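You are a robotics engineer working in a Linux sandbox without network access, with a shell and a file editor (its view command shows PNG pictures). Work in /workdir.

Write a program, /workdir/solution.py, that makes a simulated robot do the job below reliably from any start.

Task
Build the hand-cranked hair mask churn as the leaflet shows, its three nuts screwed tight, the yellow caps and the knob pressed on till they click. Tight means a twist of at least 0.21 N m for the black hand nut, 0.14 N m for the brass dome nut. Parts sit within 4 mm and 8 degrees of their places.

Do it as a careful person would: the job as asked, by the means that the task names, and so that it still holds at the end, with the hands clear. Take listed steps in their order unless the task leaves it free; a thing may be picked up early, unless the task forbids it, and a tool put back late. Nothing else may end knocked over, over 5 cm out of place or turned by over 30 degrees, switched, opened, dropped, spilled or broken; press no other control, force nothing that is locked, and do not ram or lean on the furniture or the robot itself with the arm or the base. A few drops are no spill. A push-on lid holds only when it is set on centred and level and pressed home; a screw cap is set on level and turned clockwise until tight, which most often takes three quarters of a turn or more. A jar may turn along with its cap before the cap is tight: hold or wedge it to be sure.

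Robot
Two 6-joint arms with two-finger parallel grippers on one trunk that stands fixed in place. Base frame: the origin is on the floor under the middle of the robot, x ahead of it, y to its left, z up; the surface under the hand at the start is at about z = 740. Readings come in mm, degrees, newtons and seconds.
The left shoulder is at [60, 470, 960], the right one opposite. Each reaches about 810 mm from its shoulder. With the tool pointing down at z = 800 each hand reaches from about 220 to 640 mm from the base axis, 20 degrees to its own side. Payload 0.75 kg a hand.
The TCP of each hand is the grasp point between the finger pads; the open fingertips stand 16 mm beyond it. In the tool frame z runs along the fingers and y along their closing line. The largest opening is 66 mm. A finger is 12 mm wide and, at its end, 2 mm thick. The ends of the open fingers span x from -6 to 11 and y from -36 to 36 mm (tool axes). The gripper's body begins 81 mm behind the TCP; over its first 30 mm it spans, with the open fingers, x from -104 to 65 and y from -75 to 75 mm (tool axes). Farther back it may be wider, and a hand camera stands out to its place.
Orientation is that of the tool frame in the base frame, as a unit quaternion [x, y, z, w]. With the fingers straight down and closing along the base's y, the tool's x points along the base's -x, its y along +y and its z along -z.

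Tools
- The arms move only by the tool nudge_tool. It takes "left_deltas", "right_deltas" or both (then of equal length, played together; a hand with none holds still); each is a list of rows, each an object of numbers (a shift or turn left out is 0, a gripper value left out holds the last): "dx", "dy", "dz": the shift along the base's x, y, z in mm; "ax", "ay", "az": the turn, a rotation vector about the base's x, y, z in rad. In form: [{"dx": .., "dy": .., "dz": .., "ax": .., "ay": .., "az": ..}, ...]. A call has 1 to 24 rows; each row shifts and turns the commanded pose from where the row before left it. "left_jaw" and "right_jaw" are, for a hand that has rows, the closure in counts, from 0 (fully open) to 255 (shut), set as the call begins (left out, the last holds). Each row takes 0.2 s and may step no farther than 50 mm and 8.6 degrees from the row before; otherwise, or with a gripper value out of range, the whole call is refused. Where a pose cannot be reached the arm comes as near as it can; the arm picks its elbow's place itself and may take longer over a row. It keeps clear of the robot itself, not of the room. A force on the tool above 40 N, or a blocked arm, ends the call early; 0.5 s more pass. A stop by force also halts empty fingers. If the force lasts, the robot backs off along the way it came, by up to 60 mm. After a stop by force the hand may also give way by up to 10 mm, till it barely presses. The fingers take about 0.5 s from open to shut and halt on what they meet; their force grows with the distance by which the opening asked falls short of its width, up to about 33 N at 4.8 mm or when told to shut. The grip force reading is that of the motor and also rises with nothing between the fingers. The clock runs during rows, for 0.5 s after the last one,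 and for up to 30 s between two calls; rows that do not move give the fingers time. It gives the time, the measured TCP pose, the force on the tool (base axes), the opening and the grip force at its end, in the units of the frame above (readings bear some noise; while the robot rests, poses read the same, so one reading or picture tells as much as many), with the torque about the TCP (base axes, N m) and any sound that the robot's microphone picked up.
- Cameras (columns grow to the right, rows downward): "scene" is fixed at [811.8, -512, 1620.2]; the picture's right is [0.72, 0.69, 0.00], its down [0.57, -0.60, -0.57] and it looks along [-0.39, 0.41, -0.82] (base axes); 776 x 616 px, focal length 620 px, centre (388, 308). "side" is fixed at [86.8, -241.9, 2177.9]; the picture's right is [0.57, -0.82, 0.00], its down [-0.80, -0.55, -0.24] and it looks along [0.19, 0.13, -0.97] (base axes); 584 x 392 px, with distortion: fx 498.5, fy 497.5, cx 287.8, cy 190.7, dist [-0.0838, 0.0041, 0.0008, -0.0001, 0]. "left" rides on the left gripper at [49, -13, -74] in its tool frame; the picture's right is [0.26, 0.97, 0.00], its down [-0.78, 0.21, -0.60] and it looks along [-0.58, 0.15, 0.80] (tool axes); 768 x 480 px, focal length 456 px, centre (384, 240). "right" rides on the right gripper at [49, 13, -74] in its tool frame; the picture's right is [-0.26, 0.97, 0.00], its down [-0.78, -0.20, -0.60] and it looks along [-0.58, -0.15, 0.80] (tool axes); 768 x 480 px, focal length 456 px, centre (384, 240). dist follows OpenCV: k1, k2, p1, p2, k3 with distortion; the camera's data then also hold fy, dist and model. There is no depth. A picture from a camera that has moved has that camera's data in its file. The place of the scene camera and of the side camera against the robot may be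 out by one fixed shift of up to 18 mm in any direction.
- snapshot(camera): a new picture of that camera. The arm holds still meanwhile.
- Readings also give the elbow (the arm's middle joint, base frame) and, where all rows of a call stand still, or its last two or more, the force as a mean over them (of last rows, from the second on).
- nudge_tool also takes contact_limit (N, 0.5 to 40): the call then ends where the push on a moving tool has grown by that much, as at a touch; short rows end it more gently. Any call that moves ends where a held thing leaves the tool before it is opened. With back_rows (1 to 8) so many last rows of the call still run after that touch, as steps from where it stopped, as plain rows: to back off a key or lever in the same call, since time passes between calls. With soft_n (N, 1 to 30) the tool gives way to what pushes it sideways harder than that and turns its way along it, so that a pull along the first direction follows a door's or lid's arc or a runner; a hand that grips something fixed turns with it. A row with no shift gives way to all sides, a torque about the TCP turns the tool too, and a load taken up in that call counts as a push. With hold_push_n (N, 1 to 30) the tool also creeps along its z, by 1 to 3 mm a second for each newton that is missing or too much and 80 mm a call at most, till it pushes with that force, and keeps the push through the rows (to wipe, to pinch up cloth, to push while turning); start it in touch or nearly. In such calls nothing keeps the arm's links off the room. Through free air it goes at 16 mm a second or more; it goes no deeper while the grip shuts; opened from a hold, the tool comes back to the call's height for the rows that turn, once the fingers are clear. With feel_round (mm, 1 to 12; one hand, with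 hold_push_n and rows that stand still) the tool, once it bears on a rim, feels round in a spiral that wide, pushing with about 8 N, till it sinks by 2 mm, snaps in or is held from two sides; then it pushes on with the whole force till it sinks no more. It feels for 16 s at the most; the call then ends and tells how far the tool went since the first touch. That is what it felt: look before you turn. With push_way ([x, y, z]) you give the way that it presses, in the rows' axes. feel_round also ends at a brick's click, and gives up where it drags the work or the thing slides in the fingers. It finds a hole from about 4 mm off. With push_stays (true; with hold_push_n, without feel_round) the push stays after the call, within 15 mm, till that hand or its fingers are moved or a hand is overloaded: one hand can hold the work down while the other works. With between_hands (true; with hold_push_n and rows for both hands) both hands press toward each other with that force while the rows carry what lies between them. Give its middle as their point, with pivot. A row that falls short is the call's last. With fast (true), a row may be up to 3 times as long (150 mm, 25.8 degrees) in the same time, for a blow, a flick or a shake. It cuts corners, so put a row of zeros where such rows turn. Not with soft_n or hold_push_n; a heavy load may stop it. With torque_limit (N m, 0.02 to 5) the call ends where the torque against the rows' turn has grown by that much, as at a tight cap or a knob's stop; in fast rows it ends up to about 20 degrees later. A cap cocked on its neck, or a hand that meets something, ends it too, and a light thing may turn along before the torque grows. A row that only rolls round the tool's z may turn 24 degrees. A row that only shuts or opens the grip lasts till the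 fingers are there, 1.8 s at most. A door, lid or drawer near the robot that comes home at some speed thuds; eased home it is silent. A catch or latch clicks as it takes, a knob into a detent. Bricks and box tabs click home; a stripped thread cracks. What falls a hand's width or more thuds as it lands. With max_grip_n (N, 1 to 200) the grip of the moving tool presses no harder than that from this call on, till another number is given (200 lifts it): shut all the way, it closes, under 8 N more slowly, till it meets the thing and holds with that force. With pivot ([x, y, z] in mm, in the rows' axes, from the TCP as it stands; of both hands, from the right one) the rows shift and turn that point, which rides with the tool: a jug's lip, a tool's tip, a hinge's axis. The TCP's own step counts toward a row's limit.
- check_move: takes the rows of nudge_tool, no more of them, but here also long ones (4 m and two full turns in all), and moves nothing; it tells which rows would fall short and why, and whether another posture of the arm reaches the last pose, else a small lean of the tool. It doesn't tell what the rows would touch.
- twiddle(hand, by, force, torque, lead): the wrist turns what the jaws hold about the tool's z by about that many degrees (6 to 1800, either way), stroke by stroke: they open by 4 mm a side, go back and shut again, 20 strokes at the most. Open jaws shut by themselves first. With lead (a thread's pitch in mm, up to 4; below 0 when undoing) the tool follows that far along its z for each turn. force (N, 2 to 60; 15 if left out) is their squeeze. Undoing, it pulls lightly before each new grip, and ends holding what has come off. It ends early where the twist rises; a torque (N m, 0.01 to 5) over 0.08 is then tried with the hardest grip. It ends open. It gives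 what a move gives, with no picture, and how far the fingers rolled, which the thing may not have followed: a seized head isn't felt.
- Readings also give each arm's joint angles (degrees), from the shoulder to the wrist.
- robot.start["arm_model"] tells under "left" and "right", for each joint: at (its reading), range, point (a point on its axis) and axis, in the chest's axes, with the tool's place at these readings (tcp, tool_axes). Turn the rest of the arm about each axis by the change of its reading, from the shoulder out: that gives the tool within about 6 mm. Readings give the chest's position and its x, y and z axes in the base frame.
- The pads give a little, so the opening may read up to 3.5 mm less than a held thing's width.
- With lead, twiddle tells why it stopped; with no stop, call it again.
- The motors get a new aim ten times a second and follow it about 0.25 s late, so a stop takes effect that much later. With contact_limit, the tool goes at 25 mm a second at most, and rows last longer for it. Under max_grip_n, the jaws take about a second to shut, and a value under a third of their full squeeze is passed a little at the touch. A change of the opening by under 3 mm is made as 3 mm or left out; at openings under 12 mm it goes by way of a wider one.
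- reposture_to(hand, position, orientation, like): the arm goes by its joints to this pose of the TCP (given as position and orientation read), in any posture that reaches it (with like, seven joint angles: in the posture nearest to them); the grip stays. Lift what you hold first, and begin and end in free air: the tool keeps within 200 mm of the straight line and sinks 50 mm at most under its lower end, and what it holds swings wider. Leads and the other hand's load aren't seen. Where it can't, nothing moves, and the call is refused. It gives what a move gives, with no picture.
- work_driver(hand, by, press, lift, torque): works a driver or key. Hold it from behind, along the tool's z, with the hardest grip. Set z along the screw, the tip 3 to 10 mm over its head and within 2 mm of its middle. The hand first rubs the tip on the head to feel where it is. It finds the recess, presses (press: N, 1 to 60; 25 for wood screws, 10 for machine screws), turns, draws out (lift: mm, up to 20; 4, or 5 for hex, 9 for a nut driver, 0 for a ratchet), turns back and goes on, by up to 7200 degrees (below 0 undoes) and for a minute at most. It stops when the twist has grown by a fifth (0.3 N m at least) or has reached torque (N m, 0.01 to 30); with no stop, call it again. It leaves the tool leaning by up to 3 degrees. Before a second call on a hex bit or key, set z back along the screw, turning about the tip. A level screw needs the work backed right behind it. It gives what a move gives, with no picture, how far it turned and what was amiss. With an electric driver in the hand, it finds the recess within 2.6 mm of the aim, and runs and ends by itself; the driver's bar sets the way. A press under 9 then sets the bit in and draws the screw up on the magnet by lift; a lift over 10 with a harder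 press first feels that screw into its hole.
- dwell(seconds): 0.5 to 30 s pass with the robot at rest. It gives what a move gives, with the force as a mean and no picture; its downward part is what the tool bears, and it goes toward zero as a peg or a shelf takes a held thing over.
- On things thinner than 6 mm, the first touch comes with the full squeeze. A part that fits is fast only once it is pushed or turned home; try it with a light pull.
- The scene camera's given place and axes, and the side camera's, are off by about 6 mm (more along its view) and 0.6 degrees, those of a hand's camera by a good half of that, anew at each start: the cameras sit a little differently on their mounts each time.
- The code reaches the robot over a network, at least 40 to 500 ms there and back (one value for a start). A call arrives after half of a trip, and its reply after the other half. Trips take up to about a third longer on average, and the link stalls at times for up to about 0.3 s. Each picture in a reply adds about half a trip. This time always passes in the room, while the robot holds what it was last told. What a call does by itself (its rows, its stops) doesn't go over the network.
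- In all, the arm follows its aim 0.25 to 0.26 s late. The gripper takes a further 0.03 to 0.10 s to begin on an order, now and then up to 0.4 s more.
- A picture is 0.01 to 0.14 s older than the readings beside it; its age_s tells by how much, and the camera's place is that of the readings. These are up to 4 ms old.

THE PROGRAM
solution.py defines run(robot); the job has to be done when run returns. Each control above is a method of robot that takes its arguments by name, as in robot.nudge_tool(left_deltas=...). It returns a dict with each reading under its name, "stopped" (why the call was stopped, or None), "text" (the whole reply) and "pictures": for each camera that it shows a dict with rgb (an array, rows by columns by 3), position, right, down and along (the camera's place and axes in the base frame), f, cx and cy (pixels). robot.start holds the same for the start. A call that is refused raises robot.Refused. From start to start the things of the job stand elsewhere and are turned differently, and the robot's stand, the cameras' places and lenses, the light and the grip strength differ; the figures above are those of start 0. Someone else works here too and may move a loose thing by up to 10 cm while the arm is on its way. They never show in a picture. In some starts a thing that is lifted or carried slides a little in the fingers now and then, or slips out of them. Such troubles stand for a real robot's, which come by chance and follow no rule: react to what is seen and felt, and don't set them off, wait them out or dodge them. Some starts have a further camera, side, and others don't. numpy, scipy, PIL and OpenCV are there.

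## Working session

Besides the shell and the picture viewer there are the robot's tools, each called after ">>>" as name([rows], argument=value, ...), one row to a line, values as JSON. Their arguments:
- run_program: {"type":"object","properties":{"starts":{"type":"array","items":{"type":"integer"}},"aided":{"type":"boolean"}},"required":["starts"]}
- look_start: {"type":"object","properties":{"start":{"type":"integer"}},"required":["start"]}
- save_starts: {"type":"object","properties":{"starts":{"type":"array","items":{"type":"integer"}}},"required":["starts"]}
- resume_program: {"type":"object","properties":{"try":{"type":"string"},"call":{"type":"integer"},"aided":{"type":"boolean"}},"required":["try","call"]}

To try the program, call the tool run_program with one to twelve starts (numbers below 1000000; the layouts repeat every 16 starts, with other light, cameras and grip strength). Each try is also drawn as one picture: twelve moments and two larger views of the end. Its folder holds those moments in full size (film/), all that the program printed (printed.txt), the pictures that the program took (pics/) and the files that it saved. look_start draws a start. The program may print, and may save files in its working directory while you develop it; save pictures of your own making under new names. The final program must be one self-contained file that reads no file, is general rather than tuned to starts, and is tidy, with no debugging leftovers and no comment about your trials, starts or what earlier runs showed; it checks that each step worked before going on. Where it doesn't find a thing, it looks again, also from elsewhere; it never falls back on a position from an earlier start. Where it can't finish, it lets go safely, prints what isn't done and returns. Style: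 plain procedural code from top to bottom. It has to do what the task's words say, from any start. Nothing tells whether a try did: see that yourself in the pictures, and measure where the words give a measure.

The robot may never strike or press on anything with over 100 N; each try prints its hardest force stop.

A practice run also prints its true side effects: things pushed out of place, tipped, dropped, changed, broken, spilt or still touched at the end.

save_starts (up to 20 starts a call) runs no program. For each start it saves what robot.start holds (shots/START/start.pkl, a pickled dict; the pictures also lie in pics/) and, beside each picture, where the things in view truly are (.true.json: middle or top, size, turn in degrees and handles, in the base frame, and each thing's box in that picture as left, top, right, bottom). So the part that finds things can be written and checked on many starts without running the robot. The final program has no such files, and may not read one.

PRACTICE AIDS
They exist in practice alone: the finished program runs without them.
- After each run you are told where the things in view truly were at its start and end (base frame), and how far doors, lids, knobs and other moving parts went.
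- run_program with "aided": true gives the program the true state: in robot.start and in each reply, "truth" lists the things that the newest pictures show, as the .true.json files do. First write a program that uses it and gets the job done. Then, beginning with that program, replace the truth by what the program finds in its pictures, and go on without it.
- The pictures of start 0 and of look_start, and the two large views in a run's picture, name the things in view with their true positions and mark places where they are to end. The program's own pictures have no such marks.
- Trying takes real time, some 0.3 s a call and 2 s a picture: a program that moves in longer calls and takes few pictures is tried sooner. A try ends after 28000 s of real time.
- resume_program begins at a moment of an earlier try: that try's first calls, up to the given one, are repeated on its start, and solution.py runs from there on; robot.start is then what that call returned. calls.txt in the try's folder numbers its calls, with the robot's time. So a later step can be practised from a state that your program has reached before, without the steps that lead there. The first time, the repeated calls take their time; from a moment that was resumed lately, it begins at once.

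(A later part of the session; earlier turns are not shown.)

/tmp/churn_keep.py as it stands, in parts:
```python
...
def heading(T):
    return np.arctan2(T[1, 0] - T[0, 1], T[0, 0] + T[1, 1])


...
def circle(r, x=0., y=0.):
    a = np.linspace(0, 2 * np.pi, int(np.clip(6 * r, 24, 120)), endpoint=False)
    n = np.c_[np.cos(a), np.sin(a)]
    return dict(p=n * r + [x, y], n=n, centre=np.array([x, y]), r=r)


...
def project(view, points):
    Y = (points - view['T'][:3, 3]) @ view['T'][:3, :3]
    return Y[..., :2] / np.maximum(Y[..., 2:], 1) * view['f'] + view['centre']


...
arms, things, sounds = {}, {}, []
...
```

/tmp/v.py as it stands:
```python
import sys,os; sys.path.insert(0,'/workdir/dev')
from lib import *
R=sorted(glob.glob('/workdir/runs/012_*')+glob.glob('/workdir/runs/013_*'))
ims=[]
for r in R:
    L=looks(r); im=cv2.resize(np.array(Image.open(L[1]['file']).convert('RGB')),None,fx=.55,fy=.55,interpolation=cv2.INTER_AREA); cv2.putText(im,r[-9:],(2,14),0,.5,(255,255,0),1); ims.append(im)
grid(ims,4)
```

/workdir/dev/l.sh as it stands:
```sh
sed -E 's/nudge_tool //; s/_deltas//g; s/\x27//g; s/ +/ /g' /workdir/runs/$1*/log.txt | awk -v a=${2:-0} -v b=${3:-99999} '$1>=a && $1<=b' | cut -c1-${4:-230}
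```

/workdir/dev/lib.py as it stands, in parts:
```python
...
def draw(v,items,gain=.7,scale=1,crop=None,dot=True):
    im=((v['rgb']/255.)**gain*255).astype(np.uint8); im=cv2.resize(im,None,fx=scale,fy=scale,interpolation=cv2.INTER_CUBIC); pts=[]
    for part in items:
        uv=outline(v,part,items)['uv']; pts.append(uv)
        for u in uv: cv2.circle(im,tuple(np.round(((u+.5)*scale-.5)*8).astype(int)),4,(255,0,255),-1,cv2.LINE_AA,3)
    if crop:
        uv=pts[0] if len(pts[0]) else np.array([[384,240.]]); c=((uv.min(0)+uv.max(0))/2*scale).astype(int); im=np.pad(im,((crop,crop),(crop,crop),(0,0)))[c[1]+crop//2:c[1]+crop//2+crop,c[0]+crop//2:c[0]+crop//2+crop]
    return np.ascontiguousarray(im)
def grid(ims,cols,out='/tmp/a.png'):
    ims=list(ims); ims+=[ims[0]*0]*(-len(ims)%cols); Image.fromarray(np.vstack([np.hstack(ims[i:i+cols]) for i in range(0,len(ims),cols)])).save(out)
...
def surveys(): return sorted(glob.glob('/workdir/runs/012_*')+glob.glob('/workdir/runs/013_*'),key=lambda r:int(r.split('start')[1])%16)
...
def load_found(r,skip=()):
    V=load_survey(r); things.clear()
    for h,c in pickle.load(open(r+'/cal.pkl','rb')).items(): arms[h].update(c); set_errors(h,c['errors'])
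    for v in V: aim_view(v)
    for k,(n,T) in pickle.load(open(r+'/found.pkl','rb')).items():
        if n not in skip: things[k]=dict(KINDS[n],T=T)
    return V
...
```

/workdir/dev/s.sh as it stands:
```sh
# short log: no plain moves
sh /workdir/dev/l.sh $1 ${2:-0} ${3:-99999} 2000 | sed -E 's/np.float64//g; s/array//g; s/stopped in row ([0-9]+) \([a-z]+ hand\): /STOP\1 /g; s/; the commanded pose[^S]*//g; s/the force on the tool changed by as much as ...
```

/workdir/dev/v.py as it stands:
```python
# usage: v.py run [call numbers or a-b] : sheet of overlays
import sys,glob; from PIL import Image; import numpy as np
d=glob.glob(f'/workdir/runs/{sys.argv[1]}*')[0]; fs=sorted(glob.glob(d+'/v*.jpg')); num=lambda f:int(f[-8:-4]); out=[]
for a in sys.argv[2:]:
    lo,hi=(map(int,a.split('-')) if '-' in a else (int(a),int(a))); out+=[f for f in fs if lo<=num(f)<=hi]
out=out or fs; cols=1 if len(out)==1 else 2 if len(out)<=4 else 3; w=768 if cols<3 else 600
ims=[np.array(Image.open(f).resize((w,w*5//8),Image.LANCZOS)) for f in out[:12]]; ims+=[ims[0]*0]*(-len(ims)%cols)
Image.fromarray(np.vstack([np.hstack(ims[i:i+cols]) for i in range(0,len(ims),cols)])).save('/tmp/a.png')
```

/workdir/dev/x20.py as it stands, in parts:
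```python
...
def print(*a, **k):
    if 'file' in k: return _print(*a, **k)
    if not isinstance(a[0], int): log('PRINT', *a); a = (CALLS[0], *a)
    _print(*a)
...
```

```bash
cd /workdir; sh dev/s.sh 035_start4 683 985 170 | grep -v -E "churn True|grip True|hover|part dome|roll|torque_limit|max_grip_n: 12"
```

```text
683 part gear 2 True 0.87 [ 0.3 -0.9 0.8] [ 0.1 -0. -0.1] at [ 4.1 -0.3 116.8] tool [ 4.8 -3.4 48.2]
683 part gear 2 True 0.86 [ 0.2 -0.9 0. ] [ 0.1 -0.1 -0. ] at [ 4.1 -0.2 116. ] tool [ 5. -3.4 48.9]
683 verify gear 2 0.86 mine [ 4.1 -0.2 122. ] yaw -89.9 tilt 0.2 true [ 4. 0. 122.] yaw -90.0 tilt 0 z [116. 128.]
683 DONE 12 gear t=1266 10:55
683 plan gear [460.4 -1.1] 6.1 [(right, (1.9), tilt, 5, ([330., 0., 748.])), (left, (1.3), tilt, 15, ([460.4, 44. , 864. ]))]
688 part gear True 0.89 [-0.2 -0. 0.4] [ 0.1 0. -0. ] at [-470.8 122. -8.8] tool [-13. -16. 45.2]
692 {right: 1, max_grip_n: 200, right_jaw: 255} t=1290 r p=[ 338.8 -472.8 758.4] F=[ 0.5 -0.2 5.9] w=45.8 g=33.1 
700 lower -1 True [-0.6 -0.4 0.5] [-0.9 -3.7 4.7]
708 part gear True 0.93 [-0.1 0.3 -0.1] [ 0. 0. -0.] at [ 1.8 131.1 -0.5] tool [-18. -15.2 41.8]
713 {left: 1, max_grip_n: 200, left_jaw: 255} t=1337 l p=[325.8 2.1 768.2] F=[ 0. -2.7 5.5] w=45.8 g=33.0 
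717 part paddle True 0.62 [-0.5 -0.2 0. ] [0. 0.3 1.5] at [44.8 0.5 34. ] tool [-24.8 38.7 140.4]
721 aimed gear left [ 0.3 -0.5 28.7] mine [ 44.5 0.5 150.7] yaw -175.0 tilt 0.2 true [ 44. 0. 150.] yaw -175.0 tilt 0 z [144. 156.] | host mine [44.8 0.3 85.5] yaw 5.1 ti
723 lower 15 True [-0.2 -0.8 14.2] [ 0.5 -1.6 1.9]
723 lower 16 True [-0.2 -0.8 14.2] [ 0.5 -1.6 1.9]
724 lower 7 True [-0.6 -1. 8. ] [-0.4 0.7 2.2]
724 lower 7 True [-0.6 -1. 8. ] [-0.4 0.7 2.2]
725 lower 0.5 True [-0.5 -1.1 1.3] [ 0.8 -0.4 2. ]
731 part gear True 0.91 [-1.1 0.3 0.3] [-0.1 -0.2 0.2] at [ 45.3 1.1 116.3] tool [-18.1 -13.8 41.9]
731 part gear True 0.9 [-0.9 -0. 0. ] [-0.2 -0.2 -0. ] at [ 45. 0.9 116. ] tool [-18.4 -14. 42.3]
731 verify gear 0.9 mine [ 45. 0.9 122. ] yaw -179.9 tilt 0.3 true [ 45. 1. 122.] yaw -180.0 tilt 0 z [116. 128.]
731 DONE 13 gear t=1364 10:57
731 plan cap [460.6 -0.5] 1.8 [(right, (1.8), tilt, 25, ([460.9, 4.4, 877. ]))]
737 part cap True 0.96 [ 0.2 0.7 -0.9] [-0. -0. -0.] at [-356.2 -59.9 -0.6] tool [ 4.2 -11.9 43. ]
737 wrong way cap -0.09 1
741 {right: 1, max_grip_n: 200, right_jaw: 255} t=1390 r p=[ 522.2 -359.8 768.9] F=[-1.1 -0.1 1.2] w=16.8 g=33.3 
745 part paddle 2 True 0.46 [-0.4 0.1 -0. ] [-0. -0.1 -0.6] at [ 5.1 0.3 34. ] tool [ 15.1 48.4 155. ]
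756 aimed cap right [-0.7 -0.4 17. ] mine [ 4.5 0.5 153. ] yaw -105.5 tilt 0.2 true [-400. 179. 1.] yaw -180.0 tilt 90 z [-9. 11.] | host mine [ 4.9 0. 85.5] yaw -0.6 til
758 lower 2 True [-1.3 0.6 2.7] [0.8 0.8 3.2]
759 lower 0.5 True [-1.2 0.5 0.1] [1.5 0.7 2.3]
760 {right: 14} t=1430 r p=[458.1 -1. 896.7] F=[ 2.9 4.6 26.4] w=16.8 g=32.7 heard: snap
760 bear 24 [ 3.7 0.9 127.5] [ 2.9 4.6 26.4]
765 part cap True 0.91 [-0.2 0.4 -1.5] [ 0. -0. 0.] at [ 5.4 0.2 127.5] tool [ 1.4 -12.5 44. ]
765 part cap True 0.68 [-0.9 -0.7 -0. ] [-0. 0. -0.] at [ 4.3 0.9 129. ] tool [ 1.8 -11.3 42.5]
765 verify cap 0.68 mine [ 4.3 0.9 136. ] yaw -105.2 tilt 0.0 true [-400. 179. 1.] yaw -180.0 tilt 90 z [-9. 11.]
765 DONE 14 cap t=1435 11:00
765 plan cap 2 [460.8 -1.3] 11.2 [(right, (4.5), tilt, -100, ([ 422., -347., 757.])), (right, (3.8), tilt, 50, ([460.6, 43.9, 876.3]))]
769 part cap 2 True 0.75 [ 0.1 0.2 -0.1] [ 0. -0.8 -1.1] at [-400.3 171.6 0.9] tool [-38.8 38.5 1.3]
769 wrong way cap 0 1
773 {right: 1, max_grip_n: 200, right_jaw: 255} t=1454 r p=[ 282.7 -401.7 760.2] F=[ 0.7 -0.3 6. ] w=16.8 g=33.2 
779 lower -1 True [ 0.1 0.2 -0.3] [-3.9 -2.3 1.7]
785 part cap 2 True 0.77 [ 1. -1.2 -0.4] [-1.7 0. 0.6] at [-346.6 37.9 8.8] tool [-22.7 20.1 17.9]
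785 wrong way cap 0 1
789 {right: 1, max_grip_n: 200, right_jaw: 255} t=1482 r p=[ 424.8 -367.1 765.7] F=[-4.2 0.3 3.1] w=17.1 g=33.0 
794 part paddle True 0.55 [ 0.7 -0.4 0. ] [0. 0.1 0.6] at [44.5 -0.2 34. ] tool [ 46.5 46. 127.1]
798 aimed cap 2 right [ 0.2 -0.9 16.5] mine [ 44.2 -1.6 152.6] yaw -24.0 tilt 0.2 true [ 44. -2. 152.] yaw 21.0 tilt 0 z [145. 159.] | host mine [44.4 -0.5 85.5] yaw 5.7 
800 lower 2 True [0.9 0.7 1. ] [0.9 0.1 2.6]
800 lower 0.5 True [0.9 0.7 1. ] [0.9 0.1 2.6]
801 {right: 15} t=1511 r p=[453.9 36. 893.8] F=[ 4. 6.3 29.6] w=17.1 g=32.4 heard: snap
801 bear 24 [ 43.9 0.2 127.9] [ 4. 6.3 29.6]
806 part cap 2 True 0.97 [ 1.1 -1. -0.8] [ 0.1 -0. -0. ] at [ 44. -1.1 128.2] tool [-43.5 55.3 26.4]
806 part cap 2 True 0.81 [-1.5 -1.6 -0. ] [ 0. 0.1 -0. ] at [ 43.4 1.5 128.9] tool [-42. 53.1 25.6]
806 verify cap 2 0.81 mine [ 43.4 1.5 135.9] yaw -24.0 tilt 0.1 true [ 44. 1. 136.] yaw 21.0 tilt 1 z [128. 143.]
806 DONE 15 cap t=1517 11:02
806 plan big gear [460. -0.8] 3.7 [(right, (3.7), tilt, 15, ([460.6, -45.8, 863.5]))]
810 part big gear True 0.81 [-0.8 1.1 -0.1] [ 0.3 0.2 -0.1] at [-243. -98.7 0.5] tool [-20.8 0.3 81.5]
815 {right: 1, max_grip_n: 200, right_jaw: 255} t=1538 r p=[ 557.9 -246. 782.1] F=[1.1 1.6 5.6] w=22.0 g=33.1 
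826 aimed big gear right [ 0.7 -0.4 66.4] mine [-44.3 -0.3 204.4] yaw 0.0 tilt 0.9 true [-43. -1. 204.] yaw -180.0 tilt 1 z [181. 226.] | host | cam [-66.7 15.3 91.9]
829 lower 49 True [ 0.1 0.3 47.4] [0. 0. 1.8]
833 lower 15 True [-0.7 1.3 14.7] [-0.2 -0.2 1.1]
835 lower 6 True [-0.4 1.1 5.7] [2.2 1.9 2. ]
835 lower 6 True [-0.4 1.1 5.7] [2.2 1.9 2. ]
836 lower 0.5 True [-0.6 1.1 0.6] [0.3 0.1 4.6]
841 part big gear True 0.84 [-0.2 0. 0.2] [ 0.1 -0.4 0.2] at [-45. 0.2 116.2] tool [-37. 5.3 65.8]
841 part big gear True 0.84 [-0.2 0.1 0. ] [ 0.1 -0.4 0. ] at [-44.9 0.2 116. ] tool [-37.1 5.4 66. ]
841 verify big gear 0.84 mine [-44.5 0.3 138. ] yaw 0.4 tilt 0.4 true [-45. 0. 138.] yaw -179.0 tilt 0 z [116. 160.]
841 DONE 16 big gear t=1579 11:04
841 plan crank [460.2 -1.6] 1.6 [(right, (1.6), tilt, 20, ([460.8, -46.5, 897.8]))]
843 part crank True 0.73 [-0.2 0.3 0.4] [ 0.1 0.4 -0.3] at [-222.3 54.9 0.2] tool [55.6 16. 54.2]
848 {right: 1, max_grip_n: 200, right_jaw: 255} t=1593 r p=[ 404.5 -225.4 768.7] F=[-1.5 -1.4 3.1] w=29.9 g=32.9 
852 part big gear True 0.75 [-0.1 -0.3 0. ] [-0.3 0.3 -0.1] at [-45.1 0.3 116. ] tool [38.3 15.8 92.6]
858 aimed crank right [-0.7 -0.3 28.1] mine [-44.6 18.8 191.1] yaw 90.2 tilt 0.3 true [-44. 19. 190.] yaw -89.0 tilt 1 z [177. 204.] | host mine [-44.7 0.4 138. ] yaw 0.3
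861 lower 15 True [-0.7 -1. 14.8] [-0.2 0.1 1.9]
863 lower 13 True [-1.1 -1.2 12.3] [1.8 0.2 2.5]
865 lower 4 False [-1.9 -2. 9.1] [-0.5 -0.7 12.4]
869 lower 4 False [-1.1 -1.1 8.3] [-3.8 -3.5 12.5]
873 lower 4 False [-1.9 -1.5 8.6] [-3.1 -2.1 13.2]
877 lower 4 False [-1.7 -1.4 8.8] [-3.5 -4.2 10.9]
881 lower 4 False [-1.4 -1.8 8.8] [-4.6 -5.3 12. ]
884 lower 4 False [-1.6 -1.5 9.1] [-1.6 -1.1 11.9]
888 lower 4 False [-1.7 -1.5 9.3] [-1.3 -0.5 11.6]
892 lower 4 False [-2.3 -2. 8.5] [-5.4 -6.1 9.4]
896 part big gear True 0.76 [0.7 0.5 0. ] [-0.1 0.2 0.4] at [-44.7 -0.4 116.1] tool [38.2 17.4 91.8]
904 aimed crank right [ 0.2 -0.7 29.8] mine [-43.8 18.7 193. ] yaw 90.6 tilt 0.4 true [-43. 19. 192.] yaw -89.0 tilt 1 z [179. 205.] | host mine [-44.2 -0.4 138.1] yaw 0.
906 lower 15 True [ 0.6 -0.5 15.3] [0.4 1.3 2.4]
908 lower 13 True [ 0.5 -0.7 11. ] [1.1 0.1 2.3]
909 lower 4 True [1.2 0.1 5.2] [0.6 0.8 1.5]
909 lower 4 True [1.2 0.1 5.2] [0.6 0.8 1.5]
910 lower 0.5 True [1.2 0.1 1.2] [0.6 0. 3. ]
915 part crank True 0.84 [0. 1. 0.3] [ 0.5 -0. 0.1] at [-44. 0.1 151.7] tool [52.9 15.6 56. ]
915 part crank True 0.84 [0. 1. 0.2] [ 0.7 -0.1 0. ] at [-44. 0. 151.7] tool [52.9 15.5 56.1]
915 verify crank 0.84 mine [-44.3 20.6 162.3] yaw 90.6 tilt 7.1 true [-45. 21. 162.] yaw -89.0 tilt 7 z [144. 179.]
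915 DONE 17 crank t=1695 11:08
915 plan dome nut [460.1 -1.5] inf []
915 plan dome nut [460.1 22.5] inf []
915 plan dome nut [460.1 -77.5] 0.9 [(right, (0.9), tilt, 0, ([ 460.1, -122.5, 910.4]))]
927 {left: 1, right: 1, max_grip_n: 200, left_jaw: 255, right_jaw: 255} t=1734 l p=[455.1 108.9 875.2] F=[0.2 1.1 4.1] w=28.7 g=33.4 r p=[ 456. -110.8 879.1] F=[ 0.2 -0.4
928 {left: 3, right: 3} t=1735 l p=[449.8 108.6 876.7] F=[ -2.1 2.2 -13.5] w=28.7 g=32.7 r p=[ 450.2 -110.1 882.1] F=[ -4. -3.6 -14.7] w=28.7 g=33.3 
929 {left: 3, right: 3} t=1736 l p=[454.7 108.6 881.4] F=[ -1.8 0.2 -14. ] w=28.7 g=32.9 r p=[ 456.1 -110.4 887.5] F=[ -0.4 -0.5 -13.9] w=28.7 g=33.2 
930 {left: 16, right: 16} t=1740 l p=[457.3 39.4 877.5] F=[-7.5 8.6 -8.7] w=28.7 g=32.9 r p=[ 453.2 -179.8 879.8] F=[ 7.9 9.1 -9. ] w=28.4 g=32.4 
931 {left: 3, right: 3} t=1741 l p=[456.6 34.5 881.8] F=[ -2.9 3.3 -16.3] w=28.7 g=33.1 r p=[ 453.1 -184.9 880.6] F=[ 5.9 6.8 -12.7] w=28.4 g=33.2 
932 {left: 3, right: 3} t=1742 l p=[455.1 31.7 883. ] F=[ 2.3 -3. -13.4] w=28.7 g=33.3 r p=[ 453.9 -187.8 882.9] F=[ -1. 2.2 -16.4] w=28.4 g=32.8 
933 {left: 4, right: 4} t=1743 l p=[454.4 32.2 876.6] F=[-0.4 1.1 10. ] w=28.7 g=33.0 r p=[ 453.4 -187.3 879.8] F=[-4. -2. 6.2] w=28.4 g=33.5 
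941 slid [460.1 -1.5 748.4] [460.1 -77.5 748.4] [458.1 -78.5 748.2] 610 557
941 plan dome nut [458.1 -78.5] 0.8 [(right, (0.8), tilt, 0, ([ 457.8, -123.4, 910.2]))]
945 wrong way dome nut -0.07 1
950 {right: 1, max_grip_n: 200, right_jaw: 255} t=1768 r p=[ 595.9 -426.2 768. ] F=[-6.1 0. 4.2] w=22.6 g=33.1 
960 aimed dome nut right [ 0.2 -0.3 18.4] mine [-45.1 -0.3 188.9] yaw -45.0 tilt 0.2 | host | cam [-23.7 44.5 92.6]
961 lower 7 True [0.6 0.3 7.9] [-0.1 -0.5 3. ]
961 lower 7 True [0.6 0.3 7.9] [-0.1 -0.5 3. ]
962 bear 3 [-44.3 -0.2 169.9] [0.5 0.2 6.4]
```

```bash
cd /workdir; python3 dev/v.py 033_start12 1185 1175; grep -h "verify" runs/03[345]*/log.txt | awk '{k=$3; if ($4 ~ /^[a-z]/ && $4!="mine") {k=k"_"$4; v=$5} else if ($4=="2") {v=$5} else {v=$4}; a[k]=a[k]" "v} END {for (k in a) print k, a[k]}'
```

```text
big_gear  0.75 0.79 0.81 0.84
cap  0.68 0.66 0.69 0.73 0.66 0.81 0.68 0.81
nut  0.45 0.7 0.63 0.82 0.85 0.7 0.84 0.78
dome_nut  0.79 0.89 0.99
gear  0.79 0.86 0.86 0.88 0.93 0.91 0.86 0.9
bush  0.87 0.77 0.8 0.84 0.76 0.86 0.81 0.82
pot  0.82 0.83 0.82 0.83 0.83
knob  0.41 0.66
crank  0.45 0.47 0.81 0.84
bridge  0.88 0.85 0.84 0.86
paddle  0.63 0.63 0.58 0.58 0.59 0.42 0.55 0.6 0.56 0.62
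collar  0.8 0.86 0.95 0.89
sleeve  0.87 0.9 0.88 0.88 0.89 0.85 0.86 0.81 0.87 0.84
bar  0.7 0.73 0.69 0.67 0.66
```

View /tmp/a.png

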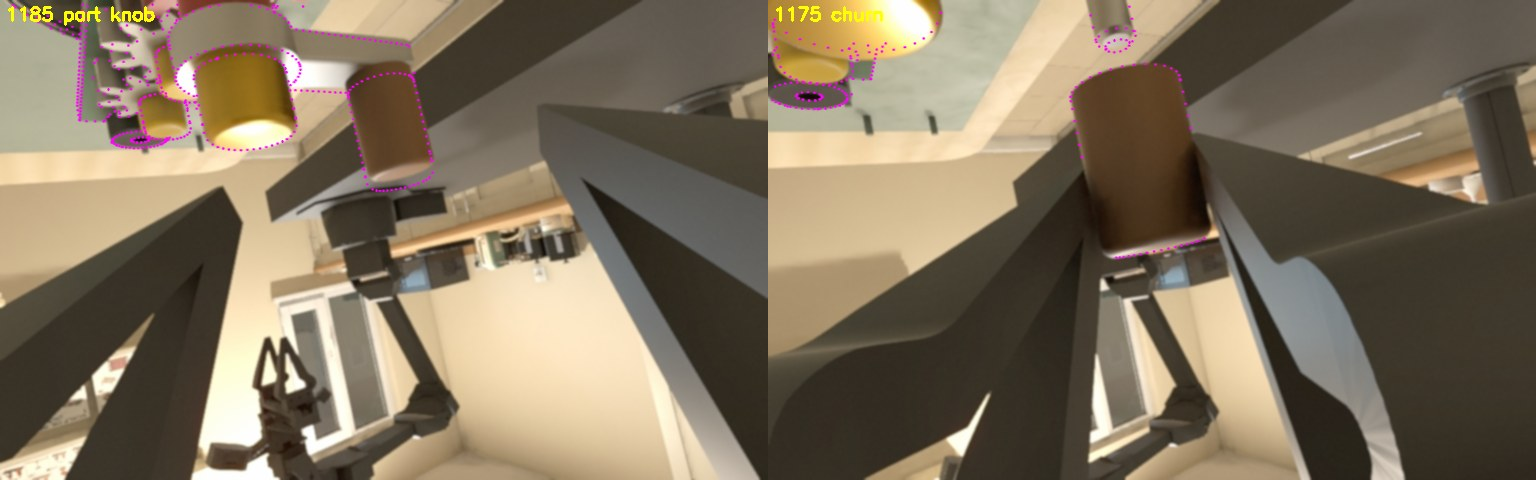

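```bash
cd /workdir/dev; export OMP_NUM_THREADS=1; cat > t_tmp.py <<'E'
from lib import *
ims=[]
for i,js in ((3,(1,2,12)),(10,(0,2,10))):
    V=load_found(surveys()[i]); c=things['mat']['T'][:3,3]; print(c,np.degrees(heading(things['mat']['T'])))
    for j in js:
        v=V[j]; im=draw(v,[])
        P=np.vstack([np.c_[np.full(200,c[0]-210),np.linspace(-600,520,200)+c[1],np.full(200,740)],np.c_[np.linspace(-210,230,80)+c[0],np.full(80,c[1]+520),np.full(80,740)],np.c_[np.linspace(-210,230,80)+c[0],np.full(80,c[1]-600),np.full(80,740)]])
        P=P[(P-v['T'][:3,3])@v['T'][:3,2]>30]
        for u in project(v,P): cv2.circle(im,tuple(np.clip(u,-999,9999).astype(int)),2,(255,0,0),-1)
        ims.append(cv2.resize(im,None,fx=.7,fy=.7))
grid(ims,3)
E
python3 t_tmp.py
```

```text
[509.84   9.72 748.03] 90.02686165182361
[402.28 -39.67 748.07] 90.06634778953995
```

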